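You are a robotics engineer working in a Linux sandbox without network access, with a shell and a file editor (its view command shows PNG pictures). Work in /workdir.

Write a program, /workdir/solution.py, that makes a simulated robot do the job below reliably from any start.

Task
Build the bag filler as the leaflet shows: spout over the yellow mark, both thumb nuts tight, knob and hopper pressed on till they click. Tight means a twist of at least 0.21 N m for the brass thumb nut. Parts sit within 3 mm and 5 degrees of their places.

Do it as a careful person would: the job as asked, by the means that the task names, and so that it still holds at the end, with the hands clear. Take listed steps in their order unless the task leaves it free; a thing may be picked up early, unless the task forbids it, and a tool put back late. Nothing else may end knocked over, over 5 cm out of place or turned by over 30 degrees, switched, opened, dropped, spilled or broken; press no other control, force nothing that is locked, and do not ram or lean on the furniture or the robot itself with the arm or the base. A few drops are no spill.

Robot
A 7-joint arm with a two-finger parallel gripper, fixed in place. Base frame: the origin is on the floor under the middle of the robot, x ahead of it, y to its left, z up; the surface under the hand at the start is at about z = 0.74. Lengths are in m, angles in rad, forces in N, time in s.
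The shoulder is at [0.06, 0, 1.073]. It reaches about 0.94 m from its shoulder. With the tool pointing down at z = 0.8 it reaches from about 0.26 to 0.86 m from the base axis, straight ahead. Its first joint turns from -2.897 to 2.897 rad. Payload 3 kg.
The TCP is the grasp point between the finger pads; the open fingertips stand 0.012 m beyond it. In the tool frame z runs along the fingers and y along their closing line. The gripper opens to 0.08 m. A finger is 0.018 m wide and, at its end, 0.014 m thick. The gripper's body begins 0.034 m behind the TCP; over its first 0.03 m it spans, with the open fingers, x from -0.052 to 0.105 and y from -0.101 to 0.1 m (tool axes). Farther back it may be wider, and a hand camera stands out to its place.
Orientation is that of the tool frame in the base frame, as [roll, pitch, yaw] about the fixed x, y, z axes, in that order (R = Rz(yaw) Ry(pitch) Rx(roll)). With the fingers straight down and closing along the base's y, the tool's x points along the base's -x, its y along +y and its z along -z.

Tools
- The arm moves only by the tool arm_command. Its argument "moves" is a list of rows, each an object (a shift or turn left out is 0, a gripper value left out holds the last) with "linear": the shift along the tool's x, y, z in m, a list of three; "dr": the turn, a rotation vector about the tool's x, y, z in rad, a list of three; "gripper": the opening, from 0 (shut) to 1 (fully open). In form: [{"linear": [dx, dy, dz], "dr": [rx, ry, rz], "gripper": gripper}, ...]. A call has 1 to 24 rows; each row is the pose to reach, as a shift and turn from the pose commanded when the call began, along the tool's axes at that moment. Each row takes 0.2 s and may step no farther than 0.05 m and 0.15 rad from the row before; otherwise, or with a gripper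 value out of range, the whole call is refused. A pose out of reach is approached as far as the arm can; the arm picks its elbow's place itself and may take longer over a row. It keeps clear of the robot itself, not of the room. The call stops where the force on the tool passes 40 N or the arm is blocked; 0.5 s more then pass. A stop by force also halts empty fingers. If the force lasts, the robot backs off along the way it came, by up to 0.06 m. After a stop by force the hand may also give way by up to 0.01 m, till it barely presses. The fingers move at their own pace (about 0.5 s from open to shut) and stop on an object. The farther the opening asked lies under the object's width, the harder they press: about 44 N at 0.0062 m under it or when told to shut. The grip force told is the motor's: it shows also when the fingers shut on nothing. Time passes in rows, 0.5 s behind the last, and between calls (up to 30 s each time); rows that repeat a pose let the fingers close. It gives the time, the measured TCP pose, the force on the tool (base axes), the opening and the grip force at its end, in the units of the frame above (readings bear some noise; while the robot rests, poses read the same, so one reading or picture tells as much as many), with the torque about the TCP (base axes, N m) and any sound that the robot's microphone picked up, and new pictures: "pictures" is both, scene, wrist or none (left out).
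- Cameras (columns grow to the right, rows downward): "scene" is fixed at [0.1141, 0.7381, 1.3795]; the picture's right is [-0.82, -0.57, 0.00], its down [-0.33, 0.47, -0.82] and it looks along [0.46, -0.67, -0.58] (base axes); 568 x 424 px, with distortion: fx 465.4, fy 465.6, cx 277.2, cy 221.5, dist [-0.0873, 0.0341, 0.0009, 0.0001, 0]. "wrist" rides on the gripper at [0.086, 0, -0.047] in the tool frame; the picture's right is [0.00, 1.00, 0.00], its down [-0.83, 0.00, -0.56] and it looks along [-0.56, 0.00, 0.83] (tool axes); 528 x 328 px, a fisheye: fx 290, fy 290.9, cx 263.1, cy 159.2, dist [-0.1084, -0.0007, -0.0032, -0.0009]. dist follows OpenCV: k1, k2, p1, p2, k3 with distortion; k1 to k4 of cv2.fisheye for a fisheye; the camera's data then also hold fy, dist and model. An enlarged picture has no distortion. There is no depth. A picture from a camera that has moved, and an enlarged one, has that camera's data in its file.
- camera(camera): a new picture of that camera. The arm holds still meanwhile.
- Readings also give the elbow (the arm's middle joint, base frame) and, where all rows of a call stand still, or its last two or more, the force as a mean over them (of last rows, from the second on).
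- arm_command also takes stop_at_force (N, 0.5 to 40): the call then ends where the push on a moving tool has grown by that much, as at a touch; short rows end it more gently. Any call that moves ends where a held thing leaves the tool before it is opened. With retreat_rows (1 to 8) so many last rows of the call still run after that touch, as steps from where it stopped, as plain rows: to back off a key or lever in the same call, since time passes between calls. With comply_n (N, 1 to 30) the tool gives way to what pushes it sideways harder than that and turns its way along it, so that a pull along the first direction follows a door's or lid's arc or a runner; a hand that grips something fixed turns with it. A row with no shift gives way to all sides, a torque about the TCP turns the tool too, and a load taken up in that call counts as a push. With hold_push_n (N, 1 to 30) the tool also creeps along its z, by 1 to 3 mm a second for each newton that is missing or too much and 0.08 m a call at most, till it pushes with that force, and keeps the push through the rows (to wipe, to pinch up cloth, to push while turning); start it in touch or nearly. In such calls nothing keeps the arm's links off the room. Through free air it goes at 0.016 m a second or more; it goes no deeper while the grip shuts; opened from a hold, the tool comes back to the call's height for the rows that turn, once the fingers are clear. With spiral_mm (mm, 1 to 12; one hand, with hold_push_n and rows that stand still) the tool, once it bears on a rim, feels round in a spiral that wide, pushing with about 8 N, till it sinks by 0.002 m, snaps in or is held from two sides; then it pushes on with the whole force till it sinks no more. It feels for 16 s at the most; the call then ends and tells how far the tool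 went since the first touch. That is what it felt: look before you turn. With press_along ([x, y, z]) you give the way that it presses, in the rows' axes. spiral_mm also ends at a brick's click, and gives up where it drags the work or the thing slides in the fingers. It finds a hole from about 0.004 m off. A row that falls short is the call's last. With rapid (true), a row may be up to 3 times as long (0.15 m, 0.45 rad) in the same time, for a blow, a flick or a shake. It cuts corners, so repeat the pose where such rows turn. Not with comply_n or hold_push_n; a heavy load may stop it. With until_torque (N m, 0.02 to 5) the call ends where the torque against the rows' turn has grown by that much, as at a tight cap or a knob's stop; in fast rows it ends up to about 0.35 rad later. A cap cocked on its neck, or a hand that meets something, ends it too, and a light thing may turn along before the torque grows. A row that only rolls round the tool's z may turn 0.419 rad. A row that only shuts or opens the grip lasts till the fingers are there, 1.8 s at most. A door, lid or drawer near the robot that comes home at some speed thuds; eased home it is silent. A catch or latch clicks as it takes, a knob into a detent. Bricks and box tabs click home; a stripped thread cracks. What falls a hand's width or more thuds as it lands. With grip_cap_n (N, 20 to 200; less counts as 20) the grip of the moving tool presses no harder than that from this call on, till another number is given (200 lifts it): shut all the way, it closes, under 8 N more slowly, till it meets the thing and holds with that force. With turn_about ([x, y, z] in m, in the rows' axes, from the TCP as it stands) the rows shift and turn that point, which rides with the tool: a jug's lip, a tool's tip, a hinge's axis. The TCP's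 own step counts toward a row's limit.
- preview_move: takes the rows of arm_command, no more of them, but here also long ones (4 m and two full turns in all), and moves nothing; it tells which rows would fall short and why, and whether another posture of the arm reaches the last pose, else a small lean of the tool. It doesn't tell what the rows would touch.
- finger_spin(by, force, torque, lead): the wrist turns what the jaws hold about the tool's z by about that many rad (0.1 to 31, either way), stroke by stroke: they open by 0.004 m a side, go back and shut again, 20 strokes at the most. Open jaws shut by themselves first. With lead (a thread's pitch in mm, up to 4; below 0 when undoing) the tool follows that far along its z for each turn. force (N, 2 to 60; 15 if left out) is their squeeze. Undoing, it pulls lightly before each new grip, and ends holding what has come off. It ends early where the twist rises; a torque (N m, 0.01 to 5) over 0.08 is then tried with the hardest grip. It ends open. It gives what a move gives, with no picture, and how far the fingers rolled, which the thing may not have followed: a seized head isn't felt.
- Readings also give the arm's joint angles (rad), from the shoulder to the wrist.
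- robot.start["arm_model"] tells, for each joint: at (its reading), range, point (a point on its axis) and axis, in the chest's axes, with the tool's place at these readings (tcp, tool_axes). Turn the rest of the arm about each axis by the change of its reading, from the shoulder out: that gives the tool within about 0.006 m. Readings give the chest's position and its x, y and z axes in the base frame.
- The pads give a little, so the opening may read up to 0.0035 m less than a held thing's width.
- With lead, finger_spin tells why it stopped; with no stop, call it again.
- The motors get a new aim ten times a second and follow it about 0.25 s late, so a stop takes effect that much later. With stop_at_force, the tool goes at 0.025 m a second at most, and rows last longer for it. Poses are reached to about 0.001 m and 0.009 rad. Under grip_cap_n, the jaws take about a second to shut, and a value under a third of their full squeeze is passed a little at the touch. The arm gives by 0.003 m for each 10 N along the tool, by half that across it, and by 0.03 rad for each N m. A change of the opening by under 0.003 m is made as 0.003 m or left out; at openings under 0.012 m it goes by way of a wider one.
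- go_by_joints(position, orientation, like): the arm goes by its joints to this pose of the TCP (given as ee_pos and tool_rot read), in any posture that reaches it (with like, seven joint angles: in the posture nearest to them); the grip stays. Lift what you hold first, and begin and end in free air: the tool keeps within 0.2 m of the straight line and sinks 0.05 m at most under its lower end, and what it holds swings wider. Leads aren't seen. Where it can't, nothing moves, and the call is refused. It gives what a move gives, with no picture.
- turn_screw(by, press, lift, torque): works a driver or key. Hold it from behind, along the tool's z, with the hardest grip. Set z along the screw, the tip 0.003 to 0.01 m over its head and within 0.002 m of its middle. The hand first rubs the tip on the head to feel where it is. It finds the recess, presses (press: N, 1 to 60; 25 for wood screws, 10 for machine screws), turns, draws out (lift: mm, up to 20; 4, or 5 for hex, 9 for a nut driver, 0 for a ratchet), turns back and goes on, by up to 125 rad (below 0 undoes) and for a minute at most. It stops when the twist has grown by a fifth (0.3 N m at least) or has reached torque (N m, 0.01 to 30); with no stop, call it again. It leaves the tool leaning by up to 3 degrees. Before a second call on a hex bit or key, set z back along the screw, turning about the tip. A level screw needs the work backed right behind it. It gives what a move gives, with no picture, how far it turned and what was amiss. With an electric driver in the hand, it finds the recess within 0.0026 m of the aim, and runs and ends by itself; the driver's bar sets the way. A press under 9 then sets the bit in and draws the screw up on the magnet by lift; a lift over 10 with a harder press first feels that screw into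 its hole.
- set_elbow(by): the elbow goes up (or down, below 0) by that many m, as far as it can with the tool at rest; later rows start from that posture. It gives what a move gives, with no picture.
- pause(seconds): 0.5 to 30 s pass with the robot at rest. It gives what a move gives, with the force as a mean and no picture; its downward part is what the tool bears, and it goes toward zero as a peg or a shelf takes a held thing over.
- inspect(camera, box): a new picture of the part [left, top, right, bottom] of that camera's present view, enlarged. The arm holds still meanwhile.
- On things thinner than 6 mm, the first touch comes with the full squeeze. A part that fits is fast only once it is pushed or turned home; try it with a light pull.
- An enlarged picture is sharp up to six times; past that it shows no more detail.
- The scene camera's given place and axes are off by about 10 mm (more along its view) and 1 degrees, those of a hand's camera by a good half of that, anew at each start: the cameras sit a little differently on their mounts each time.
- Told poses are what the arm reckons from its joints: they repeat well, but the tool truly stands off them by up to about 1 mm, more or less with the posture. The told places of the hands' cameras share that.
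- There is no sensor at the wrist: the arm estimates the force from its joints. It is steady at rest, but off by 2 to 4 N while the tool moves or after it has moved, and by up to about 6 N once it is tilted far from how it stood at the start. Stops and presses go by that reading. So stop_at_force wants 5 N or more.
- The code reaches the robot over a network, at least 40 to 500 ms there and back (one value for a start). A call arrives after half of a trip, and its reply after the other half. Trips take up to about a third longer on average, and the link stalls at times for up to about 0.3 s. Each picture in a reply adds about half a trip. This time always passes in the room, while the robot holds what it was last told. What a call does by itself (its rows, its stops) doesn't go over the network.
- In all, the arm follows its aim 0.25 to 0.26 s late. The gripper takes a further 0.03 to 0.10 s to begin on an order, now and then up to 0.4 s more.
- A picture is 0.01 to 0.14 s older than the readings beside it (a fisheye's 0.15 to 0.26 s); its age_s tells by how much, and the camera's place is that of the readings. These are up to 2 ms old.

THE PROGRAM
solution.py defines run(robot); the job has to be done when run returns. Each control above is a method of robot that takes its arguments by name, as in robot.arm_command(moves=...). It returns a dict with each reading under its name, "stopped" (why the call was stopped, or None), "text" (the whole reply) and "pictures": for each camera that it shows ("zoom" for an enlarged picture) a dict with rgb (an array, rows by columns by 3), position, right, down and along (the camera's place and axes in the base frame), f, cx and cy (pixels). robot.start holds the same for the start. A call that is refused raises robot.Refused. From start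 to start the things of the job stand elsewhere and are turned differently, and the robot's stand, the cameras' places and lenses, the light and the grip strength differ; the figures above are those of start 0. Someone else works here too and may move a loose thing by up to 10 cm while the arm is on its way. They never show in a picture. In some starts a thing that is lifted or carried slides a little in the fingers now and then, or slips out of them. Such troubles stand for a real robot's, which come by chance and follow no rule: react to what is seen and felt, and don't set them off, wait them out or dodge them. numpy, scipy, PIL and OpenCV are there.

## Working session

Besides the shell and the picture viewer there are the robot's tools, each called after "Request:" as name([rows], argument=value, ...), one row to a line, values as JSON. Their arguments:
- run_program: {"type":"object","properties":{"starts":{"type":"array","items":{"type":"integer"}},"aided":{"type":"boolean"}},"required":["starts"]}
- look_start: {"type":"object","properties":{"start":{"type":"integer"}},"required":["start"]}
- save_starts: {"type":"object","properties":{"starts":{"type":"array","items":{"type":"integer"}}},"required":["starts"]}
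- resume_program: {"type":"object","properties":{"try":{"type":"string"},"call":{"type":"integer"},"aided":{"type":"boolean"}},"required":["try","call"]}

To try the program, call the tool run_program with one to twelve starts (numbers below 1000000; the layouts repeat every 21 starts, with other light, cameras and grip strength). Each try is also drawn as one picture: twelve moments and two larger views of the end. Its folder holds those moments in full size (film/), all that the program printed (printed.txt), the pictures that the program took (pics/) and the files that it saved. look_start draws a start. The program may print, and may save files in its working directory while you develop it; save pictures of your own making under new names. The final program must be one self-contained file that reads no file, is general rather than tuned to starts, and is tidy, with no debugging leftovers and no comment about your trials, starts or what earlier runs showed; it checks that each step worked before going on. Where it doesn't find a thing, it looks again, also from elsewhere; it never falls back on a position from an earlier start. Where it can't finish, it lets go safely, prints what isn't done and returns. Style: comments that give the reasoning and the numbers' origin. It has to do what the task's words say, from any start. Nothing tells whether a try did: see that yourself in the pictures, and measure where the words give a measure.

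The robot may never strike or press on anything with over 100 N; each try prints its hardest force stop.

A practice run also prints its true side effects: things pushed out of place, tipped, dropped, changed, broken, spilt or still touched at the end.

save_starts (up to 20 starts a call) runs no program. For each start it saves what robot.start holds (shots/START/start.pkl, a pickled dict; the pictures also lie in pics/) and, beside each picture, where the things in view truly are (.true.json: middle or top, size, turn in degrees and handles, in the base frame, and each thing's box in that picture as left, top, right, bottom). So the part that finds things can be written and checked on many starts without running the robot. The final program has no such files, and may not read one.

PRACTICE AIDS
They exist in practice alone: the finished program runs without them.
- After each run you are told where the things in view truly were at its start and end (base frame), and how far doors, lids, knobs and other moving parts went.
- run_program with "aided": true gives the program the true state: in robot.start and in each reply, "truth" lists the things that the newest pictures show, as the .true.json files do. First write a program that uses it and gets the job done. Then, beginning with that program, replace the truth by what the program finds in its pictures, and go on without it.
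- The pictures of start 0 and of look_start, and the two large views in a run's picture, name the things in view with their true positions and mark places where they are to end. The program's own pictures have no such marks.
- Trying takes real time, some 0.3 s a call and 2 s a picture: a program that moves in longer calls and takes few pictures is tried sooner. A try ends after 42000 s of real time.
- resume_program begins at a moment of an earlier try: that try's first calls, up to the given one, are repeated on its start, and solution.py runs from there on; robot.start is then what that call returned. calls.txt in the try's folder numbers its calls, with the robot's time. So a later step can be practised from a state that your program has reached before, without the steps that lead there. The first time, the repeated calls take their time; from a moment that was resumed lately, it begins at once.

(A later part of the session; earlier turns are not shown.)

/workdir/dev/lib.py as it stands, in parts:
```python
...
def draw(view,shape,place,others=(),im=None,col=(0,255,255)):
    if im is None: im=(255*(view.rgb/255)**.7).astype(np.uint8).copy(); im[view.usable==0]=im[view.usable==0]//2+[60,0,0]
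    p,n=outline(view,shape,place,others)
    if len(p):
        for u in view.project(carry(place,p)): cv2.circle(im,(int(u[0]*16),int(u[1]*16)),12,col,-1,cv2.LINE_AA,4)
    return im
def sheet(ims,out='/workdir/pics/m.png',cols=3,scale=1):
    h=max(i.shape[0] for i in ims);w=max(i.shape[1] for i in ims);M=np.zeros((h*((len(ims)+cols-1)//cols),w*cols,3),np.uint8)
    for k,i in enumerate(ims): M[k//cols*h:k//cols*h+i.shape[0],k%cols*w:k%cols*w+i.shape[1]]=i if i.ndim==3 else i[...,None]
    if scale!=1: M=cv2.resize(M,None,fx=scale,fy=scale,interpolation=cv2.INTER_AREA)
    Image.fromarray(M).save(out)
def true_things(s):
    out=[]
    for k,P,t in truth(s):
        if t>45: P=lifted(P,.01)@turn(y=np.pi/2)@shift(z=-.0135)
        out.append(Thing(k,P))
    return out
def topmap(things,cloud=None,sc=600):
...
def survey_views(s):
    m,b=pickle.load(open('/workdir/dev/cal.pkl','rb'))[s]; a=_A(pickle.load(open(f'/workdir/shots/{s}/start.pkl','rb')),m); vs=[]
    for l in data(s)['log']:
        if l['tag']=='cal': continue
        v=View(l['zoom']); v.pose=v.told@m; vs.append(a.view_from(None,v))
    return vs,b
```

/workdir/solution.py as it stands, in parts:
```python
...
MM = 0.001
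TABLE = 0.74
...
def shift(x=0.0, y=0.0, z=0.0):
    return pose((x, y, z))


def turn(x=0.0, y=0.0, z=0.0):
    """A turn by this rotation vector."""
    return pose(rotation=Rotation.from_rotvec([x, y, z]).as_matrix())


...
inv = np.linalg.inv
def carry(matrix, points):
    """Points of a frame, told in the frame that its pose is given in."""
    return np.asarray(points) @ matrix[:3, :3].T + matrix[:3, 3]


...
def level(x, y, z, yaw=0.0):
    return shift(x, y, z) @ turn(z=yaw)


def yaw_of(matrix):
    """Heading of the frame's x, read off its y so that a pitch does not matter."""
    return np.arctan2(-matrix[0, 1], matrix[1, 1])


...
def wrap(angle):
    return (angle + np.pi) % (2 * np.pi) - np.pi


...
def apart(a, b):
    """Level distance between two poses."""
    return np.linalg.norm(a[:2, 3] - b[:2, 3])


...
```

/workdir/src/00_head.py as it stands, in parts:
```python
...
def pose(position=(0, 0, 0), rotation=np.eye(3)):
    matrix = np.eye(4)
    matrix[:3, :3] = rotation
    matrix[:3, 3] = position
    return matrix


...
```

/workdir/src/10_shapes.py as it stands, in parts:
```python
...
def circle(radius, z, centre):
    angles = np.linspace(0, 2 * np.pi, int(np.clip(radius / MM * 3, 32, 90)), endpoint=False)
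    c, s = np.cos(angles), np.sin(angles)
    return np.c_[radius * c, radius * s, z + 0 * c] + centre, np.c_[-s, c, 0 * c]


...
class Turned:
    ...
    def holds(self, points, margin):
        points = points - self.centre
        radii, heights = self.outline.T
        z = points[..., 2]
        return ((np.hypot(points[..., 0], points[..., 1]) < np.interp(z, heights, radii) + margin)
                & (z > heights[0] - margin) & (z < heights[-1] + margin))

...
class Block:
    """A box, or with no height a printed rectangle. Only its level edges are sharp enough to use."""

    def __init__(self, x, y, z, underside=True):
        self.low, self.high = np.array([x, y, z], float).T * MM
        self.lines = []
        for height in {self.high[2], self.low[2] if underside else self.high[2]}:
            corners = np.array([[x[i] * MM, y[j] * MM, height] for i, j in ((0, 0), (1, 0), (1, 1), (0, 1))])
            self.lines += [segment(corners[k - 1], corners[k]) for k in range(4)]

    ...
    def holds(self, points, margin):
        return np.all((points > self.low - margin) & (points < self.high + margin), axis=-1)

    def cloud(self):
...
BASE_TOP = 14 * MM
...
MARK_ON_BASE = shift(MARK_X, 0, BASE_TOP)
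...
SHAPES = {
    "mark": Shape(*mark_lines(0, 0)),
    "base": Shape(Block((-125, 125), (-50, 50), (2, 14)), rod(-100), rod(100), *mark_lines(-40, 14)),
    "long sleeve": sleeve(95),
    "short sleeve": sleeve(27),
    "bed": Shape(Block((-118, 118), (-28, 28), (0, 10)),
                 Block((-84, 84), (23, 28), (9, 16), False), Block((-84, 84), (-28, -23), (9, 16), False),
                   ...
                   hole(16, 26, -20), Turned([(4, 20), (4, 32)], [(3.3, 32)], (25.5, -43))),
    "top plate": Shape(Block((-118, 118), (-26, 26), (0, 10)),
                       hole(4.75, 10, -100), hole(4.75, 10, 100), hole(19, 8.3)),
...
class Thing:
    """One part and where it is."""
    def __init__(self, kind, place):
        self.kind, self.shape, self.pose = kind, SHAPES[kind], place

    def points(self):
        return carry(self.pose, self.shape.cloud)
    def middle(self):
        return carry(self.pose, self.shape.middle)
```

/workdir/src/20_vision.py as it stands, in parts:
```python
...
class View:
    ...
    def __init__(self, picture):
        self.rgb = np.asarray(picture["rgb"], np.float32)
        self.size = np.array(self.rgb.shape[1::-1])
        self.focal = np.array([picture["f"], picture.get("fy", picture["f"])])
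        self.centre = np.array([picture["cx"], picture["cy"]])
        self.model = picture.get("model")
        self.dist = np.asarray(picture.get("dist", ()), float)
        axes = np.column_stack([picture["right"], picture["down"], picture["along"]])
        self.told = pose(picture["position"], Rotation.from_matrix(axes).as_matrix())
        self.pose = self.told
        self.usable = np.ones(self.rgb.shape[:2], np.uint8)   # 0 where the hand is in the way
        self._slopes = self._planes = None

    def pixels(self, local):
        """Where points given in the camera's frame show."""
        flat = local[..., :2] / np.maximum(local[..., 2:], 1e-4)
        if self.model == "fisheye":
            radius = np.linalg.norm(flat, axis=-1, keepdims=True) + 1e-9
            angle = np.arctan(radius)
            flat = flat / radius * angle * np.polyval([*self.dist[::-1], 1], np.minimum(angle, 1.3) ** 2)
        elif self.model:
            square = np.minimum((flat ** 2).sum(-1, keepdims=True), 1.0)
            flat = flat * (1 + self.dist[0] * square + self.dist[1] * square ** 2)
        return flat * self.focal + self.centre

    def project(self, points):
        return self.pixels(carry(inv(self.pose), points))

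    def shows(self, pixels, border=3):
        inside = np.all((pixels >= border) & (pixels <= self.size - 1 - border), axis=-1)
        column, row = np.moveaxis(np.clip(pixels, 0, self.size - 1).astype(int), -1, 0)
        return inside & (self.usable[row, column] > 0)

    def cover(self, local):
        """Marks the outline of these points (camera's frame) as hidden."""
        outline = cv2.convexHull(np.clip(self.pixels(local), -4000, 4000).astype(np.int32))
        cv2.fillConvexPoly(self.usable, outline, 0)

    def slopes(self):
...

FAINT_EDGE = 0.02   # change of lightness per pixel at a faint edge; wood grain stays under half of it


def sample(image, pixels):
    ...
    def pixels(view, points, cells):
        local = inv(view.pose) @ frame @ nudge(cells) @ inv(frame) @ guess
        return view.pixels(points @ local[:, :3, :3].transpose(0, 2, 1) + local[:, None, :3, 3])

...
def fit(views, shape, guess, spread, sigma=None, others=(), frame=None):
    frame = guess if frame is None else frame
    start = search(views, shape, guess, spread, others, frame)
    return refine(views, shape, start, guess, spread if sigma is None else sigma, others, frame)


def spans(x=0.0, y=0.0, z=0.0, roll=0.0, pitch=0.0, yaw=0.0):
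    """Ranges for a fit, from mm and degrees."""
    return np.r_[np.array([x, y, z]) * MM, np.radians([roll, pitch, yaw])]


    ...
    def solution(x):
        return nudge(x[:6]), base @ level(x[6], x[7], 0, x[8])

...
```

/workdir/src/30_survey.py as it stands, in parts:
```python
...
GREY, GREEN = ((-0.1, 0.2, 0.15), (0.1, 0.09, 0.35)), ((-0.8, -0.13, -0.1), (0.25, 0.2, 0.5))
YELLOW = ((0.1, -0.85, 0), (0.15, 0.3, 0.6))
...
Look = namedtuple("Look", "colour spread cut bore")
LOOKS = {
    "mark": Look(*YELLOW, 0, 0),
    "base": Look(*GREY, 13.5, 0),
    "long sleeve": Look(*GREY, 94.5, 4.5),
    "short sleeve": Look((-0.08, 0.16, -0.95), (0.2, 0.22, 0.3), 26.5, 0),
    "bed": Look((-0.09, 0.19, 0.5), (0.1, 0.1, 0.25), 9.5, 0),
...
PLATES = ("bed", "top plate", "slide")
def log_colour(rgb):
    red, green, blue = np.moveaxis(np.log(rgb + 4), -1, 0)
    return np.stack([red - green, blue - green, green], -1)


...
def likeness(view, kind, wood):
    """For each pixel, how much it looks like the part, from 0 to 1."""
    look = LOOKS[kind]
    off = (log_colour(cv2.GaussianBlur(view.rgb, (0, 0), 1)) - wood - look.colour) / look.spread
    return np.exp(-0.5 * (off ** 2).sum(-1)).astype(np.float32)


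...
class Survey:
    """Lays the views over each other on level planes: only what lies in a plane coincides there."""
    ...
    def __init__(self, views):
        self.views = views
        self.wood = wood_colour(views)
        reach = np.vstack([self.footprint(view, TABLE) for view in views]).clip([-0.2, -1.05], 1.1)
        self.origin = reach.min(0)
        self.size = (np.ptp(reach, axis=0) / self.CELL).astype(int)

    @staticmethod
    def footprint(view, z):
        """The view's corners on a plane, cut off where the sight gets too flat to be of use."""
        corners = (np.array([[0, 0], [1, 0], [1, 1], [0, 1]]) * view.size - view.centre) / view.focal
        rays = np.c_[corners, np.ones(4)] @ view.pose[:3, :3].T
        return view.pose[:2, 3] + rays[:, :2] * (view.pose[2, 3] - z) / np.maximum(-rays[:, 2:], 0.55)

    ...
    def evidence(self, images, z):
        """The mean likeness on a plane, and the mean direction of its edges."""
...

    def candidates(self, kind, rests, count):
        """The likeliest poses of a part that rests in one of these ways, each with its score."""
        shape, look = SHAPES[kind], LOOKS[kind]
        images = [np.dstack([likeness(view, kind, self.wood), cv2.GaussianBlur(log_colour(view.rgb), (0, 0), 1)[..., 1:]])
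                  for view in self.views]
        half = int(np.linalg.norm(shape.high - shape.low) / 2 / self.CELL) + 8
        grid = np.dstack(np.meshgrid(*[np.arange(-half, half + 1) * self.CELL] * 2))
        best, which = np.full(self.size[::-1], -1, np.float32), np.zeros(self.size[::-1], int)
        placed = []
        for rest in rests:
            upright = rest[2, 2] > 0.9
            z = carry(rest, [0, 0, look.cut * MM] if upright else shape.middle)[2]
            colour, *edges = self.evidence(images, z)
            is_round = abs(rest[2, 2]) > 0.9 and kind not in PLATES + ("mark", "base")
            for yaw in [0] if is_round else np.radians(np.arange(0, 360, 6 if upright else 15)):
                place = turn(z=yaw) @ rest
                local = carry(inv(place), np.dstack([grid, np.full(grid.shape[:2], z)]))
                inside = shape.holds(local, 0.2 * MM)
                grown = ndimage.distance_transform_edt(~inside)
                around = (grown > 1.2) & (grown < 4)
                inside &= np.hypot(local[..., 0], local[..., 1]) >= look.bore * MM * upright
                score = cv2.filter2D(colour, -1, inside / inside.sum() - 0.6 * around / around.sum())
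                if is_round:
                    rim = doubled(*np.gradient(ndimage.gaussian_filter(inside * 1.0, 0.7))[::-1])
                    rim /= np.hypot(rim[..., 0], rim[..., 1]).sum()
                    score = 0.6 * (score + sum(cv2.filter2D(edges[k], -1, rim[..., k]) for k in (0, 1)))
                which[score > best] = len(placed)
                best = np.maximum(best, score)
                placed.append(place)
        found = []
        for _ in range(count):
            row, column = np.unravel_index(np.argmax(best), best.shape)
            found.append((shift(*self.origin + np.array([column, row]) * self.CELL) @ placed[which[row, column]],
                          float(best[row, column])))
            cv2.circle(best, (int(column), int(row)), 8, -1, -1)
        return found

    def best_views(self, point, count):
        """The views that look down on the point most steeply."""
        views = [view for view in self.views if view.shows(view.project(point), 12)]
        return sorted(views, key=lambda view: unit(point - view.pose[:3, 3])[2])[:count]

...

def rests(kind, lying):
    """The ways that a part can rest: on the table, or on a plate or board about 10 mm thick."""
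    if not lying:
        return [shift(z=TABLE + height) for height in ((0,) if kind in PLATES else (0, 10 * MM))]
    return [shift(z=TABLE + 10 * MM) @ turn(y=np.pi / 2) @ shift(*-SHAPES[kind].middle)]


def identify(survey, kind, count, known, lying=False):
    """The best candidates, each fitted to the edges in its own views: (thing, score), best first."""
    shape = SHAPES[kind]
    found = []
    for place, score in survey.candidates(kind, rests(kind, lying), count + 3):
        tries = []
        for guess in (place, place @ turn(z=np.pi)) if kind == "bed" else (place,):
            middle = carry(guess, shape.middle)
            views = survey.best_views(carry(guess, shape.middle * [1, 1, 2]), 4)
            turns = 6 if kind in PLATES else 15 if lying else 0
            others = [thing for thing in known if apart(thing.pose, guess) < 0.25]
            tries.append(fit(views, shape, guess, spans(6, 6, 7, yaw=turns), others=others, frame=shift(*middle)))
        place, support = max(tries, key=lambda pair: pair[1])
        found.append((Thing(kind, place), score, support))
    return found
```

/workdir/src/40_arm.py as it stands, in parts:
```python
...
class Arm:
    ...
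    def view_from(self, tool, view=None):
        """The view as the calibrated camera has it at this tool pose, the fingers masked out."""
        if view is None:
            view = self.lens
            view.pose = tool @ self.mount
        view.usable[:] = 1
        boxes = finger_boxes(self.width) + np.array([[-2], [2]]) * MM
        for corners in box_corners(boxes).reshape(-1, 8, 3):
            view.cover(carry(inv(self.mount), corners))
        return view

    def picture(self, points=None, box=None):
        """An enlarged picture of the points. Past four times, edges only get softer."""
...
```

```bash
cd /workdir; cat build.py dev/debug.py dev/x_aided.py dev/lib.py dev/t_id.py dev/t_id2.py dev/t_cal.py
```

```text
import glob,sys
files=sorted(glob.glob('/workdir/src/*.py'))
def source(): return '\n'.join(open(f).read().rstrip('\n')+'\n' for f in files)
if __name__=='__main__':
    s=source()
    for extra in sys.argv[1:]: s+='\n\n'+open(extra).read()
    open('/workdir/solution.py','w').write(s); compile(s,'solution.py','exec')
import pickle as _pk, time as _t
_LOG=[]
def extra(r):
    keys=('clock','ee_pos','tool_rot','force','mean force','ft_torque','width','gripper_force','joint angles','elbow','joints allow','chest','truth')
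    return ' | '.join(l for l in r['text'].split('\n') if not l.startswith(keys))[:330]
_fit=fit
def fit(views,shape,guess,spread,sigma=None,others=(),frame=None):
    r=_fit(views,shape,guess,spread,sigma,others,frame)
    kind=[k for k,v in SHAPES.items() if v is shape][0]
    if kind!='mark':
        _LOG.append(dict(kind=kind,guess=guess,spread=spread,sigma=sigma,frame=frame,others=[(o.kind,o.pose) for o in others],found=r[0],support=r[1],
          views=[dict(png=cv2.imencode('.jpg',v.rgb.astype(np.uint8),[1,97])[1],usable=cv2.imencode('.png',v.usable)[1],focal=v.focal,centre=v.centre,told=v.told,pose=v.pose) for v in views]))
    return r
def _save(): _pk.dump(_LOG,open('fits.pkl','wb'))
NAMES={'brass thumb nut':'nut','filler base':'base','green hopper lid':'lid','green portion slide':'slide','grey top plate':'top plate','hopper':'hopper','long sleeve':'long sleeve','short sleeve':'short sleeve','red slide knob':'knob','steel spout':'spout','white slide bed':'bed'}
def run(robot):
    job=Job(robot); tr=robot.start['truth']; tr=tr['things'] if isinstance(tr,dict) and 'things' in tr else tr
    for t in tr:
        if t['name'] not in NAMES: continue
        k=NAMES[t['name']]; T=level(*t['centre'][:2],t['foot_top_z'][0],np.radians(t['yaw']))
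        if k=='slide': T=T@shift(0,0.017,0)
        (job.built if k=='base' else job.loose).append(Thing(k,T))
    job.table=cv2.convexHull(np.vstack([t.points()[:,:2] for t in job.things()]).astype(np.float32))
    try:
        job.built[0].pose=job.calibrate(job.built[0].pose)
        for st in STEPS:
            print(st.kind,job.arm.reply['clock'],round(_t.process_time())); job.mount(st)
    finally: _save()
import sys,pickle,json,glob,time
sys.path.insert(0,'/workdir')
import build
for _f in build.files: exec(compile(open(_f).read(),_f,'exec'))
from PIL import Image
np.set_printoptions(linewidth=200,suppress=True,precision=4)
STARTS=[0,3,4,5,8,10,12,13,14,15,17,18]
NAMES={'brass thumb nut':'nut','filler base':'base','green hopper lid':'lid','green portion slide':'slide','grey top plate':'top plate','hopper':'hopper','long sleeve':'long sleeve','short sleeve':'short sleeve','red slide knob':'knob','steel spout':'spout','white slide bed':'bed'}
def thing_pose(t):
    k=NAMES[t['name']]; T=level(*t['centre'][:2],t['foot_top_z'][0],np.radians(t['yaw']))
    if k=='slide': T=T@shift(0,0.017,0)
    return T
def truth(s):
    th={}
    for c in('scene','wrist'):
        for t in json.load(open(f'/workdir/shots/{s}/pics/000_{c}.true.json'))['things']: th[(t['name'],tuple(t['centre']))]=t
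    return [(NAMES[t['name']],thing_pose(t),t['tilt']) for t in th.values() if t['name'] in NAMES]
def data(s): return pickle.load(open(f'/workdir/runs/007_start{s}/log.pkl','rb'))
def loadpic(f):
    d=json.load(open(f.replace('.png','.json'))); d['rgb']=np.array(Image.open(f).convert('RGB')); return d
def draw(view,shape,place,others=(),im=None,col=(0,255,255)):
    if im is None: im=(255*(view.rgb/255)**.7).astype(np.uint8).copy(); im[view.usable==0]=im[view.usable==0]//2+[60,0,0]
    p,n=outline(view,shape,place,others)
    if len(p):
        for u in view.project(carry(place,p)): cv2.circle(im,(int(u[0]*16),int(u[1]*16)),12,col,-1,cv2.LINE_AA,4)
    return im
def sheet(ims,out='/workdir/pics/m.png',cols=3,scale=1):
    h=max(i.shape[0] for i in ims);w=max(i.shape[1] for i in ims);M=np.zeros((h*((len(ims)+cols-1)//cols),w*cols,3),np.uint8)
    for k,i in enumerate(ims): M[k//cols*h:k//cols*h+i.shape[0],k%cols*w:k%cols*w+i.shape[1]]=i if i.ndim==3 else i[...,None]
    if scale!=1: M=cv2.resize(M,None,fx=scale,fy=scale,interpolation=cv2.INTER_AREA)
    Image.fromarray(M).save(out)
def true_things(s):
    out=[]
    for k,P,t in truth(s):
        if t>45: P=lifted(P,.01)@turn(y=np.pi/2)@shift(z=-.0135)
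        out.append(Thing(k,P))
    return out
def topmap(things,cloud=None,sc=600):
    im=np.full((int(.95*sc),int(.95*sc),3),255,np.uint8); b=[t for t in things if t.kind=='base'][0]; a=azimuth(b.pose[:3,3])-.15
    F=turn(z=-a)@shift(-.06); px=lambda p:(np.c_[.45-carry(F,p)[:,1],.98-carry(F,p)[:,0]]*sc).astype(int)
    for r in(.5,.6,.7,.8,.9): cv2.circle(im,(int(.45*sc),int(.98*sc)),int(r*sc),(220,220,220))
    if cloud is not None:
        cloud=cloud[np.argsort(cloud[:,2])]
        for u,c in zip(px(cloud),cv2.applyColorMap(np.clip((cloud[:,2:]-.74)*1000,0,255).astype(np.uint8),cv2.COLORMAP_TURBO)[:,0,::-1]): cv2.circle(im,tuple(u),1,c.tolist(),-1)
    for t in things:
        for u in px(t.points()): cv2.circle(im,tuple(u),0,(90,90,90))
        cv2.putText(im,t.kind[:3],tuple(px(t.middle()[None])[0]+[6,-6]),0,.4,(255,0,0))
    return im
def load_fits(run):
    L=pickle.load(open(f'/workdir/runs/{run}/fits.pkl','rb'))
    for e in L:
        vs=[]
        for d in e['views']:
            v=View(dict(rgb=cv2.imdecode(d['png'],1),f=d['focal'][0],fy=d['focal'][1],cx=d['centre'][0],cy=d['centre'][1],position=d['told'][:3,3],right=d['told'][:3,0],down=d['told'][:3,1],along=d['told'][:3,2]))
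            v.pose=d['pose']; v.usable=cv2.imdecode(d['usable'],0); vs.append(v)
        e['views']=vs; e['others']=[Thing(*o) for o in e['others']]
    return L
def show_fits(run,idx=None,cols=6,size=330,guess=False):
    L=load_fits(run); ims=[]
    for i in (range(len(L)) if idx is None else idx):
        e=L[i]; v=e['views'][-1]; im=draw(v,SHAPES[e['kind']],e['found'],e['others'])
        if guess: draw(v,SHAPES[e['kind']],e['guess'],e['others'],im,(255,0,0))
        k=size/max(im.shape); im=cv2.resize(im,None,fx=k,fy=k,interpolation=cv2.INTER_AREA); cv2.putText(im,f"{i} {e['support']:.2f}",(3,14),0,.5,(255,255,0),1); ims.append(im)
    sheet(ims,cols=cols)
class _A(Arm):
    def __init__(s,st,m):
        s.note(st); s.lens=View(st['pictures']['wrist']); s.told_mount=inv(s.pose)@s.lens.told; s.mount_error=m
def survey_views(s):
    m,b=pickle.load(open('/workdir/dev/cal.pkl','rb'))[s]; a=_A(pickle.load(open(f'/workdir/shots/{s}/start.pkl','rb')),m); vs=[]
    for l in data(s)['log']:
        if l['tag']=='cal': continue
        v=View(l['zoom']); v.pose=v.told@m; vs.append(a.view_from(None,v))
    return vs,b
from lib import *
out={}
for s in map(int,sys.argv[1:]):
    vs,b=survey_views(s); S=Survey(vs); T=true_things(s); t0=time.time()
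    for kind in list(LOOKS)[2:]+['lying']:
        lying=kind=='lying'; k='short sleeve' if lying else kind
        tr=[t for t in T if t.kind==k and (t.pose[2,2]<.9)==lying]
        for th,sc,su in identify(S,k,max(len(tr),1),[Thing('base',b)],lying):
            d=min([(np.linalg.norm(t.middle()-th.middle()),t) for t in tr],key=lambda x:x[0],default=(1,None))
            ok=d[0]<.015
            out.setdefault(kind,[]).append((s,ok,sc,su,np.round((th.middle()-d[1].middle())*1e3,1).tolist()+[round(np.degrees(wrap(yaw_of(th.pose)-yaw_of(d[1].pose))))] if ok else np.round(th.middle(),3).tolist()))
        if sum(x[1] for x in out[kind] if x[0]==s)<len(tr): print('missed',s,kind)
    print(s,round(time.time()-t0),end=';')
pickle.dump(out,open(f'id_{sys.argv[1]}.pkl','wb'))
from lib import *
out={}
for f in glob.glob('id_*.pkl'):
    for k,v in pickle.load(open(f,'rb')).items(): out.setdefault(k,[]).extend(v)
r=lambda x:(x[0],round(x[2],2),round(x[3],2))
for k,v in out.items():
    t=sorted([x for x in v if x[1]],key=lambda x:x[2]+x[3]); f=sorted([x for x in v if not x[1]],key=lambda x:-x[2]-x[3])
    print(k,len(t),'true',[r(x) for x in t[:3]],'med',np.round(np.median([x[2:4] for x in t],0),2),'false',[r(x) for x in f[:3]],'err',np.abs([x[4] for x in t]).max(0))
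from lib import *
out={}
for s in STARTS:
    d=data(s); B=[T for k,T,_ in truth(s) if k=='base'][0]
    vs=[View(l['zoom']) for l in d['log'] if l['tag']=='cal']
    t=time.time(); r=calibrate(vs,B)
    if r is None: print(s,'fail'); continue
    m,b,e=r; out[s]=(m,b)
    sup=[]
    for v in vs:
        v.pose=v.told@m; f,su=fit([v],SHAPES['mark'],b@MARK_ON_BASE,spans(1,1,0,0,0,.5)); sup.append(np.linalg.norm((inv(b@MARK_ON_BASE)@f)[:2,3])*1e3)
    print(s,np.round(as_six(m)*1e3,1),'base',np.round((b-B)[:2,3]*1e3,1),round(np.degrees(wrap(yaw_of(b)-yaw_of(B))),2),'rms',round(e*1e3,2),np.round(sup,1),'L err',np.round((d['L']-(B@MARK_ON_BASE)[:3,3])[:2]*1e3),round(time.time()-t,1))
pickle.dump(out,open('cal.pkl','wb'))
```

View /workdir/start0/pics/000_scene.png

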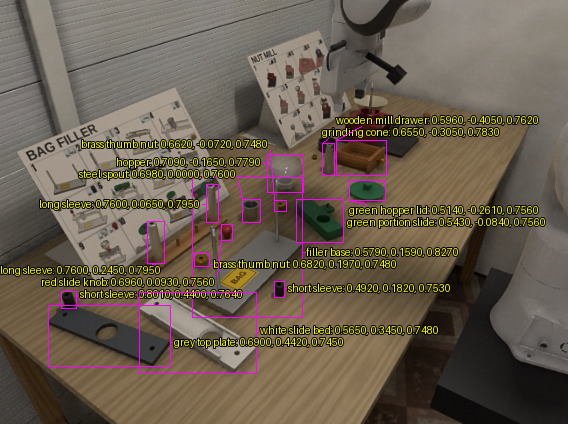

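```bash
cd /workdir; python3 - <<'E'
import re
p='src/30_survey.py'; s=open(p).read()
s=s.replace('''    "mark": Look(*YELLOW, 0, 0),
    "base": Look(*GREY, 13.5, 0),
''','''    "table": Look((0, 0, 0), (0.08, 0.1, 0.4), 0, 0),
    "mark": Look(*YELLOW, 0, 0),
''')
s=s.replace('''    def candidates(self, kind, rests, count):
        """The likeliest poses of a part that rests in one of these ways, each with its score."""
        shape, look = SHAPES[kind], LOOKS[kind]
        images = [np.dstack([likeness(view, kind, self.wood), cv2.GaussianBlur(log_colour(view.rgb), (0, 0), 1)[..., 1:]])
                  for view in self.views]
''','''    def images(self, kind, blanked=()):
        """For each view, the likeness to a part and the two layers that edges are taken from."""
        for view in self.views:
            alike = likeness(view, kind, self.wood)
            for thing in blanked:
                if view.shows(view.project(thing.points())).any():
                    cv2.fillConvexPoly(alike, view.hull(carry(inv(view.pose), thing.points())), 0)
            yield np.dstack([alike, cv2.GaussianBlur(log_colour(view.rgb), (0, 0), 1)[..., 1:]])

    def bare_table(self):
        """Level places that have nothing but wood within 30 mm."""
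        wood = cv2.blur(self.evidence(self.images("table"), TABLE)[0], (5, 5)) > 0.4
        depth = ndimage.distance_transform_edt(np.pad(wood, 1))[1:-1, 1:-1] * self.CELL
        return np.argwhere(depth[::3, ::3] > 30 * MM)[:, ::-1] * 3 * self.CELL + self.origin

    def candidates(self, kind, rests, count, blanked=()):
        """The likeliest poses of a part that rests in one of these ways, each with its score."""
        shape, look = SHAPES[kind], LOOKS[kind]
        images = list(self.images(kind, blanked))
''')
s=s.replace('''kind not in PLATES + ("mark", "base")''','''kind not in PLATES + ("mark",)''')
s=s.replace('''            cv2.circle(best, (int(column), int(row)), 8, -1, -1)''','''            cv2.circle(best, (int(column), int(row)), int(0.8 * (shape.high - shape.low)[1] / self.CELL), -1, -1)''')
i=s.index('def rests(')
s=s[:i]+'''def rests(kind, lying):
    """The ways that a part can rest: on the table, or on a plate or board about 10 mm thick."""
    shape = SHAPES[kind]
    if lying:
        return [shift(z=TABLE + shape.high[0]) @ turn(y=np.pi / 2) @ shift(*-shape.middle)]
    return [shift(z=TABLE + height) for height in ((0,) if kind in PLATES else (0, 10 * MM))]


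def overlaps(thing, others):
    points = thing.points()
    return any(other.shape.holds(carry(inv(other.pose), points), -MM).mean() > 0.25 for other in others)


def find_base(survey, built):
    """The base by its yellow mark, which fits both ways round; None if it isn't seen.

    Only one view is used, since views disagree by some 10 mm before the camera is calibrated.
    """
    tries = [(None, SOME_SUPPORT)]
    for mark, _ in survey.candidates("mark", [shift(z=TABLE + BASE_TOP)], 3):
        for view, flip in itertools.product(survey.best_views(mark[:3, 3], 2), (0, np.pi)):
            guess = mark @ turn(z=flip) @ inv(MARK_ON_BASE)
            others = [Thing(thing.kind, guess @ inv(built[0].pose) @ thing.pose) for thing in built[1:]]
            tries.append(fit([view], SHAPES["base"], guess, spans(12, 12, yaw=8), spans(12, 12, 6, 1, 1, 8), others))
    place = max(tries, key=lambda pair: pair[1])[0]
    return place if place is None else level(*place[:2, 3], TABLE, yaw_of(place))


def find_parts(survey, kind, count, known, doubted):
    """Up to so many parts of a kind. Places where a closer look found none rank lower.

    Colour score and edge support add up to 1.3 or more for true parts, mostly less for others.
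    """
    shape = SHAPES[kind]
    found = []
    for lying in (False,) if kind in PLATES + ("lid",) else (False, True):
        for place, score in survey.candidates(kind, rests(kind, lying), count + 3, known * lying):
            for guess in (place, place @ turn(z=np.pi)) if kind == "bed" else (place,):
                part = Thing(kind, guess)
                part.views = survey.best_views(carry(guess, shape.middle * [1, 1, 2]), 4)
                turns = 6 if kind in PLATES else 15 if lying else 0
                others = [thing for thing in known if apart(thing.pose, guess) < 0.25]
                part.pose, support = fit(part.views, shape, guess, spans(6, 6, 7, yaw=turns), others=others,
                                         frame=shift(*part.middle()))
                doubt = sum(other.kind == kind and apart(other.pose, part.pose) < 15 * MM for other in doubted)
                if support > SOME_SUPPORT:
                    found.append((score + support - 0.4 * doubt, part))
                DBG.append((kind, lying, part, score, support))  # DEV
        parts, ranks = [], []
        for rank, part in sorted(found, key=lambda pair: -pair[0]):
            if len(parts) < count and rank > 0.8 and not overlaps(part, known + parts):
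                parts.append(part)
                ranks.append(rank)
        if len(parts) == count and min(ranks) > 1.3:
            break
    return parts
'''
open(p,'w').write(s)

p='src/20_vision.py'; s=open(p).read()
s=s.replace('''    def cover(self, local):
        """Marks the outline of these points (camera's frame) as hidden."""
        outline = cv2.convexHull(np.clip(self.pixels(local), -4000, 4000).astype(np.int32))
        cv2.fillConvexPoly(self.usable, outline, 0)
''','''    def hull(self, local):
        """The outline, in pixels, of points given in the camera's frame."""
        return cv2.convexHull(np.clip(self.pixels(local), -4000, 4000).astype(np.int32))
''')
s=s.replace('''        if self.model == "fisheye":''','''        if self.fisheye:''').replace('''        elif self.model:
            square = np.minimum((flat ** 2).sum(-1, keepdims=True), 1.0)
            flat = flat * (1 + self.dist[0] * square + self.dist[1] * square ** 2)
''','').replace('''self.model = picture.get("model")''','''self.fisheye = picture.get("model") == "fisheye"   # enlarged pictures have no distortion''')
s=s.replace('''wood grain stays under half of it
''','''wood grain stays under half of it
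SOME_SUPPORT = 0.55   # share of its edges that a thing has to show; true fits have 0.75 to 0.95
''')
open(p,'w').write(s)

p='src/40_arm.py'; s=open(p).read()
s=s.replace("view.cover(carry(inv(self.mount), corners))","cv2.fillConvexPoly(view.usable, view.hull(carry(inv(self.mount), corners)), 0)")
open(p,'w').write(s)

p='src/10_shapes.py'; s=open(p).read()
s=s.replace('''    def __init__(self, x, y, z, underside=True):
        self.low, self.high = np.array([x, y, z], float).T * MM
''','''    def __init__(self, x, y, z, underside=True, bore=(0, 0)):
        self.low, self.high = np.array([x, y, z], float).T * MM
        self.bore_x, self.bore_radius = np.array(bore) * MM
''')
s=s.replace('''        return np.all((points > self.low - margin) & (points < self.high + margin), axis=-1)
''','''        return (np.all((points > self.low - margin) & (points < self.high + margin), axis=-1)
                & (np.hypot(points[..., 0] - self.bore_x, points[..., 1]) >= self.bore_radius))
''')
s=s.replace("Block((-118, 118), (-28, 28), (0, 10)),","Block((-118, 118), (-28, 28), (0, 10), bore=(-40, 21)),")
s=s.replace("Block((-118, 118), (-26, 26), (0, 10)),","Block((-118, 118), (-26, 26), (0, 10), bore=(0, 19)),")
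s=s.replace('''        self.kind, self.shape, self.pose = kind, SHAPES[kind], place
''','''        self.kind, self.shape, self.pose = kind, SHAPES[kind], place
        self.views = []   # those in which it was found
''')
open(p,'w').write(s)
E
cat > build.py <<'E'
"""python3 build.py            -> final, lines marked '# DEV' dropped
   python3 build.py extras...  -> dev build"""
import glob,sys
files=sorted(glob.glob('/workdir/src/*.py'))
def source(dev): return '\n'.join(''.join(l for l in open(f) if dev or not l.rstrip().endswith('# DEV')).rstrip('\n')+'\n' for f in files)
if __name__=='__main__':
    s=source(len(sys.argv)>1)
    for extra in sys.argv[1:]: s+='\n\n'+open(extra).read()
    open('/workdir/solution.py','w').write(s); compile(s,'solution.py','exec')
E
sed -i 's/^import build$/import build\nDBG=[]/' dev/lib.py
cat > dev/t_id.py <<'E'
from lib import *
from collections import Counter
for s in map(int,sys.argv[1:]):
    vs,b=survey_views(s); T=true_things(s); t0=time.time()
    cal=[v.pose for v in vs]
    for v in vs: v.pose=v.told
    f=find_base(Survey(vs[:len(vs)//2+1]),[]); msg=[f'base {np.round((f-b)[:2,3]*1e3)} {np.degrees(wrap(yaw_of(f)-yaw_of(b))):.0f} t{time.time()-t0:.0f}']
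    for v,c in zip(vs,cal): v.pose=c
    S=Survey(vs); known=[Thing('base',b)]; worst=np.zeros(3); DBG.clear()
    for kind in ('bed','top plate','slide','hopper','lid','spout','nut','knob','long sleeve','short sleeve'):
        tr=[t for t in T if t.kind==kind]
        got=find_parts(S,kind,len(tr),known,[]); known=known+got
        for t in tr:
            d=min([(np.linalg.norm(t.middle()-g.middle()),g) for g in got],key=lambda x:x[0],default=(1,None))
            if d[0]>.008 or (kind in PLATES and abs(np.sin((yaw_of(t.pose)-yaw_of(d[1].pose))/(1 if kind=='top plate' else 2)))>.03):
                msg.append(f'MISS {kind} {d[0]:.3f} '+str([(l,round(np.linalg.norm(p.middle()-t.middle())*1e3),round(a,2),round(c,2)) for k,l,p,a,c in DBG if k==kind]))
            else: worst=np.maximum(worst,np.abs(t.middle()-d[1].middle()))
    print(s,*msg,np.round(worst*1e3,1),'lying searched',{k for k,l,*_ in DBG if l},round(time.time()-t0),flush=True)
    bare=S.bare_table(); Image.fromarray(topmap(known,np.c_[bare,np.full(len(bare),.85)])).save(f'/workdir/pics/bare{s}.png')
E
cd dev; (python3 t_id.py 0 3 4 5 8 10 > a.txt 2>&1 &  python3 t_id.py 12 13 14 15 17 18 > b.txt 2>&1; wait); cat a.txt b.txt
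```

```text
0 base [ 4. -7.] -1 t5 [1.3 1.1 3.1] lying searched {'short sleeve'} 38
3 base [ 5. -1.] -0 t6 [1.9 1.9 1.9] lying searched set() 33
4 base [1. 4.] 1 t5 [1.1 1.  2.1] lying searched set() 34
5 base [2. 2.] -0 t6 MISS short sleeve 0.206 [(False, 206, 0.6, 0.71), (False, 891, 0.56, 0.0), (False, 904, 0.55, 0.0), (False, 512, 0.54, 0.0), (False, 1042, 0.45, 0.29), (True, 1193, 0.56, 0.43), (True, 553, 0.54, 0.77), (True, 756, 0.49, 0.0), (True, 1077, 0.48, 0.57), (True, 926, 0.47, 0.38)] [1.  2.4 1.6] lying searched {'short sleeve'} 39
8 base [-2. -3.] 0 t5 [0.8 0.8 1.9] lying searched set() 34
10 base [ 5. -6.] -0 t4 MISS short sleeve 0.437 [(False, 437, 0.68, 0.98), (False, 453, 0.53, 0.0), (False, 1011, 0.5, 0.26), (False, 1000, 0.49, 0.28), (False, 825, 0.49, 0.0), (True, 1196, 0.57, 0.42), (True, 1041, 0.53, 0.56), (True, 881, 0.52, 0.32), (True, 850, 0.51, 0.28), (True, 922, 0.5, 0.35)] [1.6 0.7 1. ] lying searched {'short sleeve'} 34
12 base [-4. -5.] 0 t6 MISS long sleeve 0.181 [(False, 181, 0.75, 0.79), (False, 181, 0.46, 0.8), (False, 1011, 0.42, 0.37), (False, 4, 0.4, 0.0), (False, 15, 0.39, 0.0), (True, 702, 0.54, 0.58), (True, 271, 0.53, 0.54), (True, 725, 0.49, 0.0), (True, 319, 0.49, 0.57), (True, 350, 0.49, 0.62)] [1.2 1.5 2. ] lying searched {'long sleeve'} 40
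13 base [0. 1.] 1 t6 [1.2 0.8 1.5] lying searched set() 31
14 base [-4.  4.] 0 t5 [1.4 1.2 1.8] lying searched set() 39
15 base [-0. -3.] 1 t4 [1.4 2.4 1.8] lying searched set() 34
17 base [2. 8.] -0 t4 [0.7 1.1 1.3] lying searched set() 31
18 base [0. 5.] 1 t5 [1.3 1.8 2.7] lying searched {'long sleeve'} 35
```

```bash
cd /workdir/dev; cat > t_x.py <<'E'
from lib import *
ims=[]
for s,kind in ((12,'long sleeve'),(5,'short sleeve'),(10,'short sleeve')):
    vs,b=survey_views(s); T=true_things(s); S=Survey(vs)
    for t in T:
        if t.kind==kind and (kind=='long sleeve' or t.pose[2,2]<.9):
            V=S.best_views(carry(t.pose,t.shape.middle*[1,1,2]),4); print(s,np.round(t.middle(),3),len(V))
            for v in V:
                u=v.project(t.middle()); im=draw(v,t.shape,t.pose)
                ims.append(cv2.resize(cv2.getRectSubPix(im,(160,160),tuple(map(float,u))),None,fx=1.5,fy=1.5))
            while len(ims)%4: ims.append(np.zeros((240,240,3),np.uint8))
sheet(ims,cols=4)
E
python3 t_x.py
```

```text
12 [0.777 0.458 0.796] 0
12 [0.76  0.279 0.796] 3
5 [0.58  0.468 0.746] 4
10 [0.759 0.466 0.746] 4
```

View /workdir/pics/m.png

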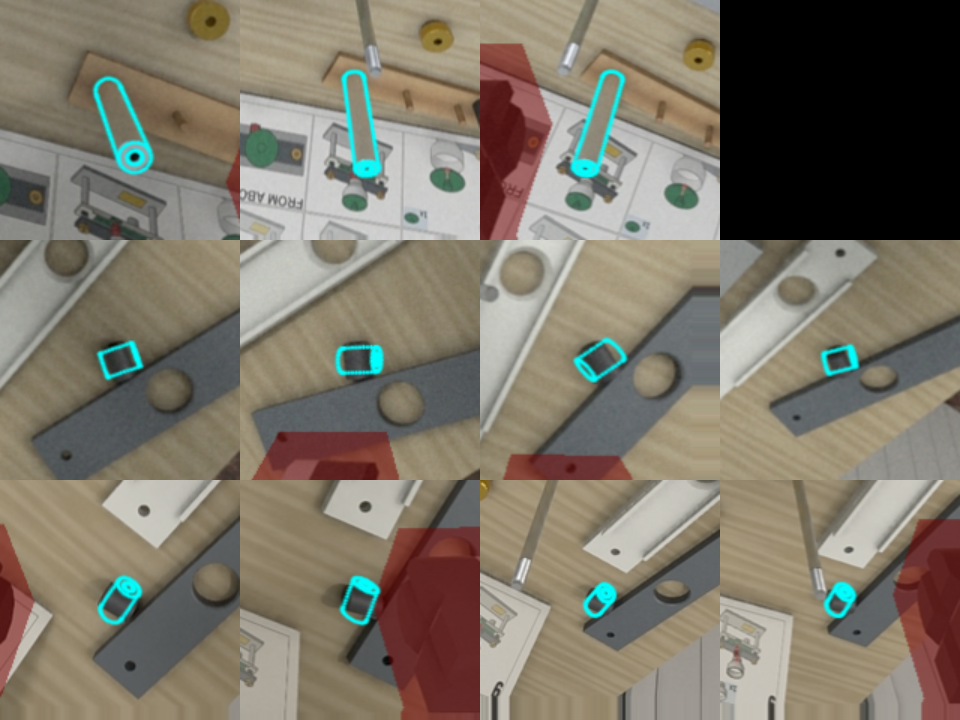

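```bash
cd /workdir; python3 - <<'E'
p='src/30_survey.py'; s=open(p).read()
i=s.index('    def bare_table'); j=s.index('    def candidates')
s=s[:i]+s[j:]
s=s.replace('''        self.size = (np.ptp(reach, axis=0) / self.CELL).astype(int)
''','''        self.size = (np.ptp(reach, axis=0) / self.CELL).astype(int)
        # Bare table has nothing but wood within 30 mm; parts are sought within the outline of it.
        wood = cv2.blur(self.evidence(self.images("table"), TABLE)[0], (5, 5)) > 0.4
        bare = np.argwhere(ndimage.distance_transform_edt(np.pad(wood, 1))[1:-1, 1:-1] * self.CELL > 30 * MM)[:, ::-1]
        self.bare = self.origin + bare[::5] * self.CELL
        inside = cv2.fillConvexPoly(np.zeros(wood.shape, np.uint8), cv2.convexHull(bare.astype(np.int32)), 1)
        self.on_table = ndimage.distance_transform_edt(inside == 0) * self.CELL < 70 * MM
''')
s=s.replace('''        found = []
        for _ in range(count):
            row''','''        found = []
        best[~self.on_table] = -1
        for _ in range(count):
            row''')
open(p,'w').write(s)
E
cd dev; sed -i 's/bare=S.bare_table()/bare=S.bare/' t_id.py; (python3 t_id.py 0 5 10 > a.txt 2>&1 &  python3 t_id.py 12 17 18 > b.txt 2>&1; wait); cat a.txt b.txt; python3 -c "
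from lib import *
sheet([np.array(Image.open(f'/workdir/pics/bare{s}.png')) for s in (0,5,10,12,17,18)],scale=.7)"
```

```text
0 base [ 4. -7.] -1 t7 [1.3 1.1 3.1] lying searched {'short sleeve'} 35
5 base [2. 2.] -0 t6 MISS short sleeve 0.206 [(False, 206, 0.6, 0.71), (False, 891, 0.56, 0.0), (False, 904, 0.55, 0.0), (False, 512, 0.54, 0.0), (False, 1042, 0.45, 0.29), (True, 1193, 0.56, 0.43), (True, 756, 0.49, 0.0), (True, 1077, 0.48, 0.57), (True, 926, 0.47, 0.38), (True, 1055, 0.47, 0.43)] [1.  2.4 1.6] lying searched {'short sleeve'} 36
10 base [ 5. -6.] -0 t6 MISS short sleeve 0.437 [(False, 437, 0.68, 0.98), (False, 453, 0.53, 0.0), (False, 1011, 0.5, 0.26), (False, 1000, 0.49, 0.28), (False, 825, 0.49, 0.0), (True, 1196, 0.57, 0.42), (True, 1041, 0.53, 0.56), (True, 881, 0.52, 0.32), (True, 850, 0.51, 0.28), (True, 922, 0.5, 0.35)] [1.6 0.7 1. ] lying searched {'short sleeve'} 35
12 base [-4. -5.] 0 t6 MISS long sleeve 0.181 [(False, 181, 0.75, 0.79), (False, 181, 0.46, 0.8), (False, 1011, 0.42, 0.37), (False, 4, 0.4, 0.0), (False, 15, 0.39, 0.0), (True, 702, 0.54, 0.58), (True, 271, 0.53, 0.54), (True, 319, 0.49, 0.57), (True, 350, 0.49, 0.62), (True, 139, 0.49, 0.45)] [1.2 1.5 2. ] lying searched {'long sleeve'} 37
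17 base [2. 8.] -0 t6 [0.7 1.1 1.3] lying searched set() 32
18 base [0. 5.] 1 t5 [1.3 1.8 2.7] lying searched {'long sleeve'} 35
```

View /workdir/pics/m.png

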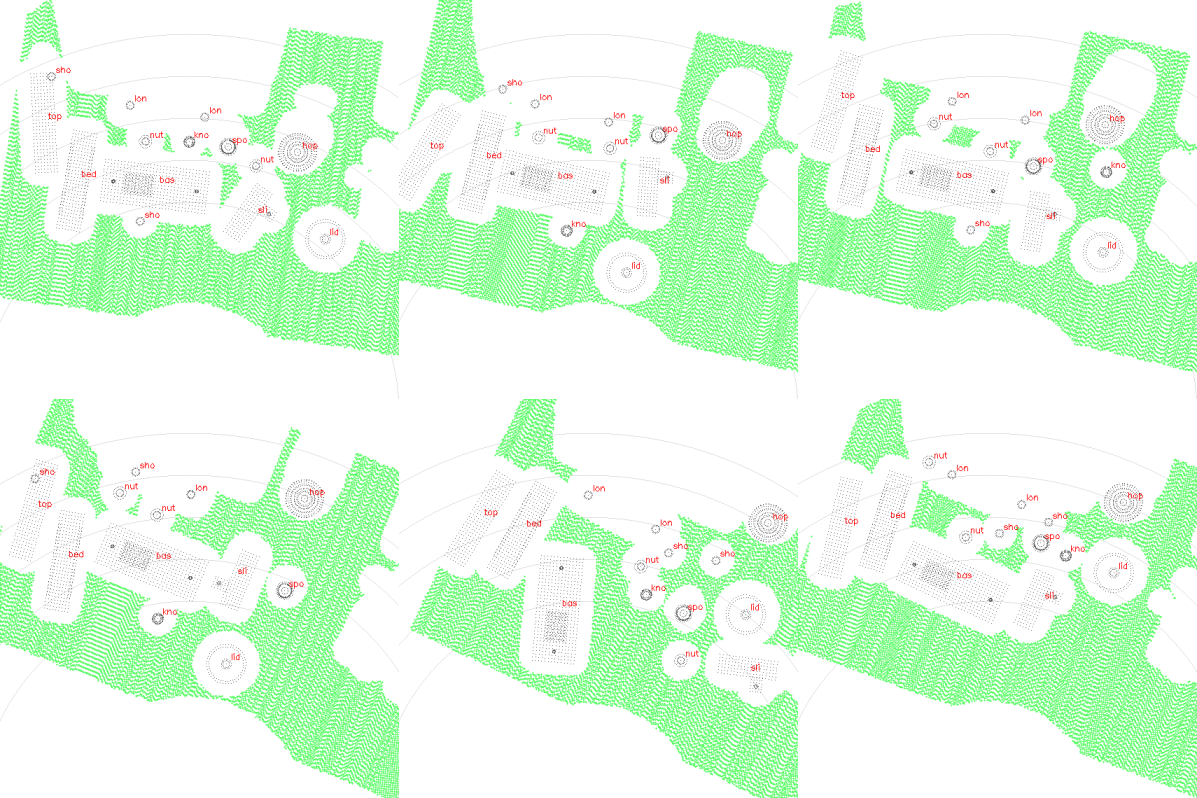

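```bash
cd /workdir; python3 - <<'E'
p='src/30_survey.py'; s=open(p).read()
s=s.replace('''                if is_round:
                    rim''','''                if is_round or not upright:
                    rim''')
open(p,'w').write(s)
E
cd dev; cat > t_x.py <<'E'
from lib import *
ims=[]
for s in (5,10):
    vs,b=survey_views(s); T=true_things(s); S=Survey(vs); k='short sleeve'
    t=[t for t in T if t.kind==k and t.pose[2,2]<.9][0]; known=[x for x in T if x is not t]
    print([(round(np.linalg.norm(carry(p,t.shape.middle)-t.middle())*1e3),round(sc,2)) for p,sc in S.candidates(k,rests(k,True),8,known)])
    e=S.evidence(S.images(k,known),.75)[0]; c=(t.middle()[:2]-S.origin)/S.CELL
    ims.append(cv2.resize((cv2.getRectSubPix(np.ascontiguousarray(e),(60,60),tuple(map(float,c)))*255).astype(np.uint8),None,fx=5,fy=5))
    v=S.best_views(t.middle(),1)[0]; u=tuple(map(float,v.project(t.middle())))
    ims.append(cv2.resize(cv2.getRectSubPix(v.rgb,(60,60),u).astype(np.uint8),None,fx=5,fy=5))
    print(np.round(np.percentile((log_colour(cv2.getRectSubPix(v.rgb,(14,14),u))-S.wood).reshape(-1,3),[10,50,90],axis=0),2).tolist())
sheet(ims,cols=4)
E
python3 t_x.py
```

```text
[(1111, 0.62), (1193, 0.54), (1089, 0.53), (1052, 0.52), (1115, 0.52), (5, 0.49), (934, 0.49), (926, 0.47)]
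[[-0.17, 0.15, -1.43], [-0.13, 0.25, -1.13], [-0.07, 0.29, -0.89]]
[(1126, 0.65), (1195, 0.56), (4, 0.54), (1119, 0.54), (919, 0.54), (1046, 0.52), (1074, 0.5), (951, 0.48)]
[[-0.14, 0.17, -1.32], [-0.12, 0.26, -0.94], [-0.07, 0.27, -0.73]]
```

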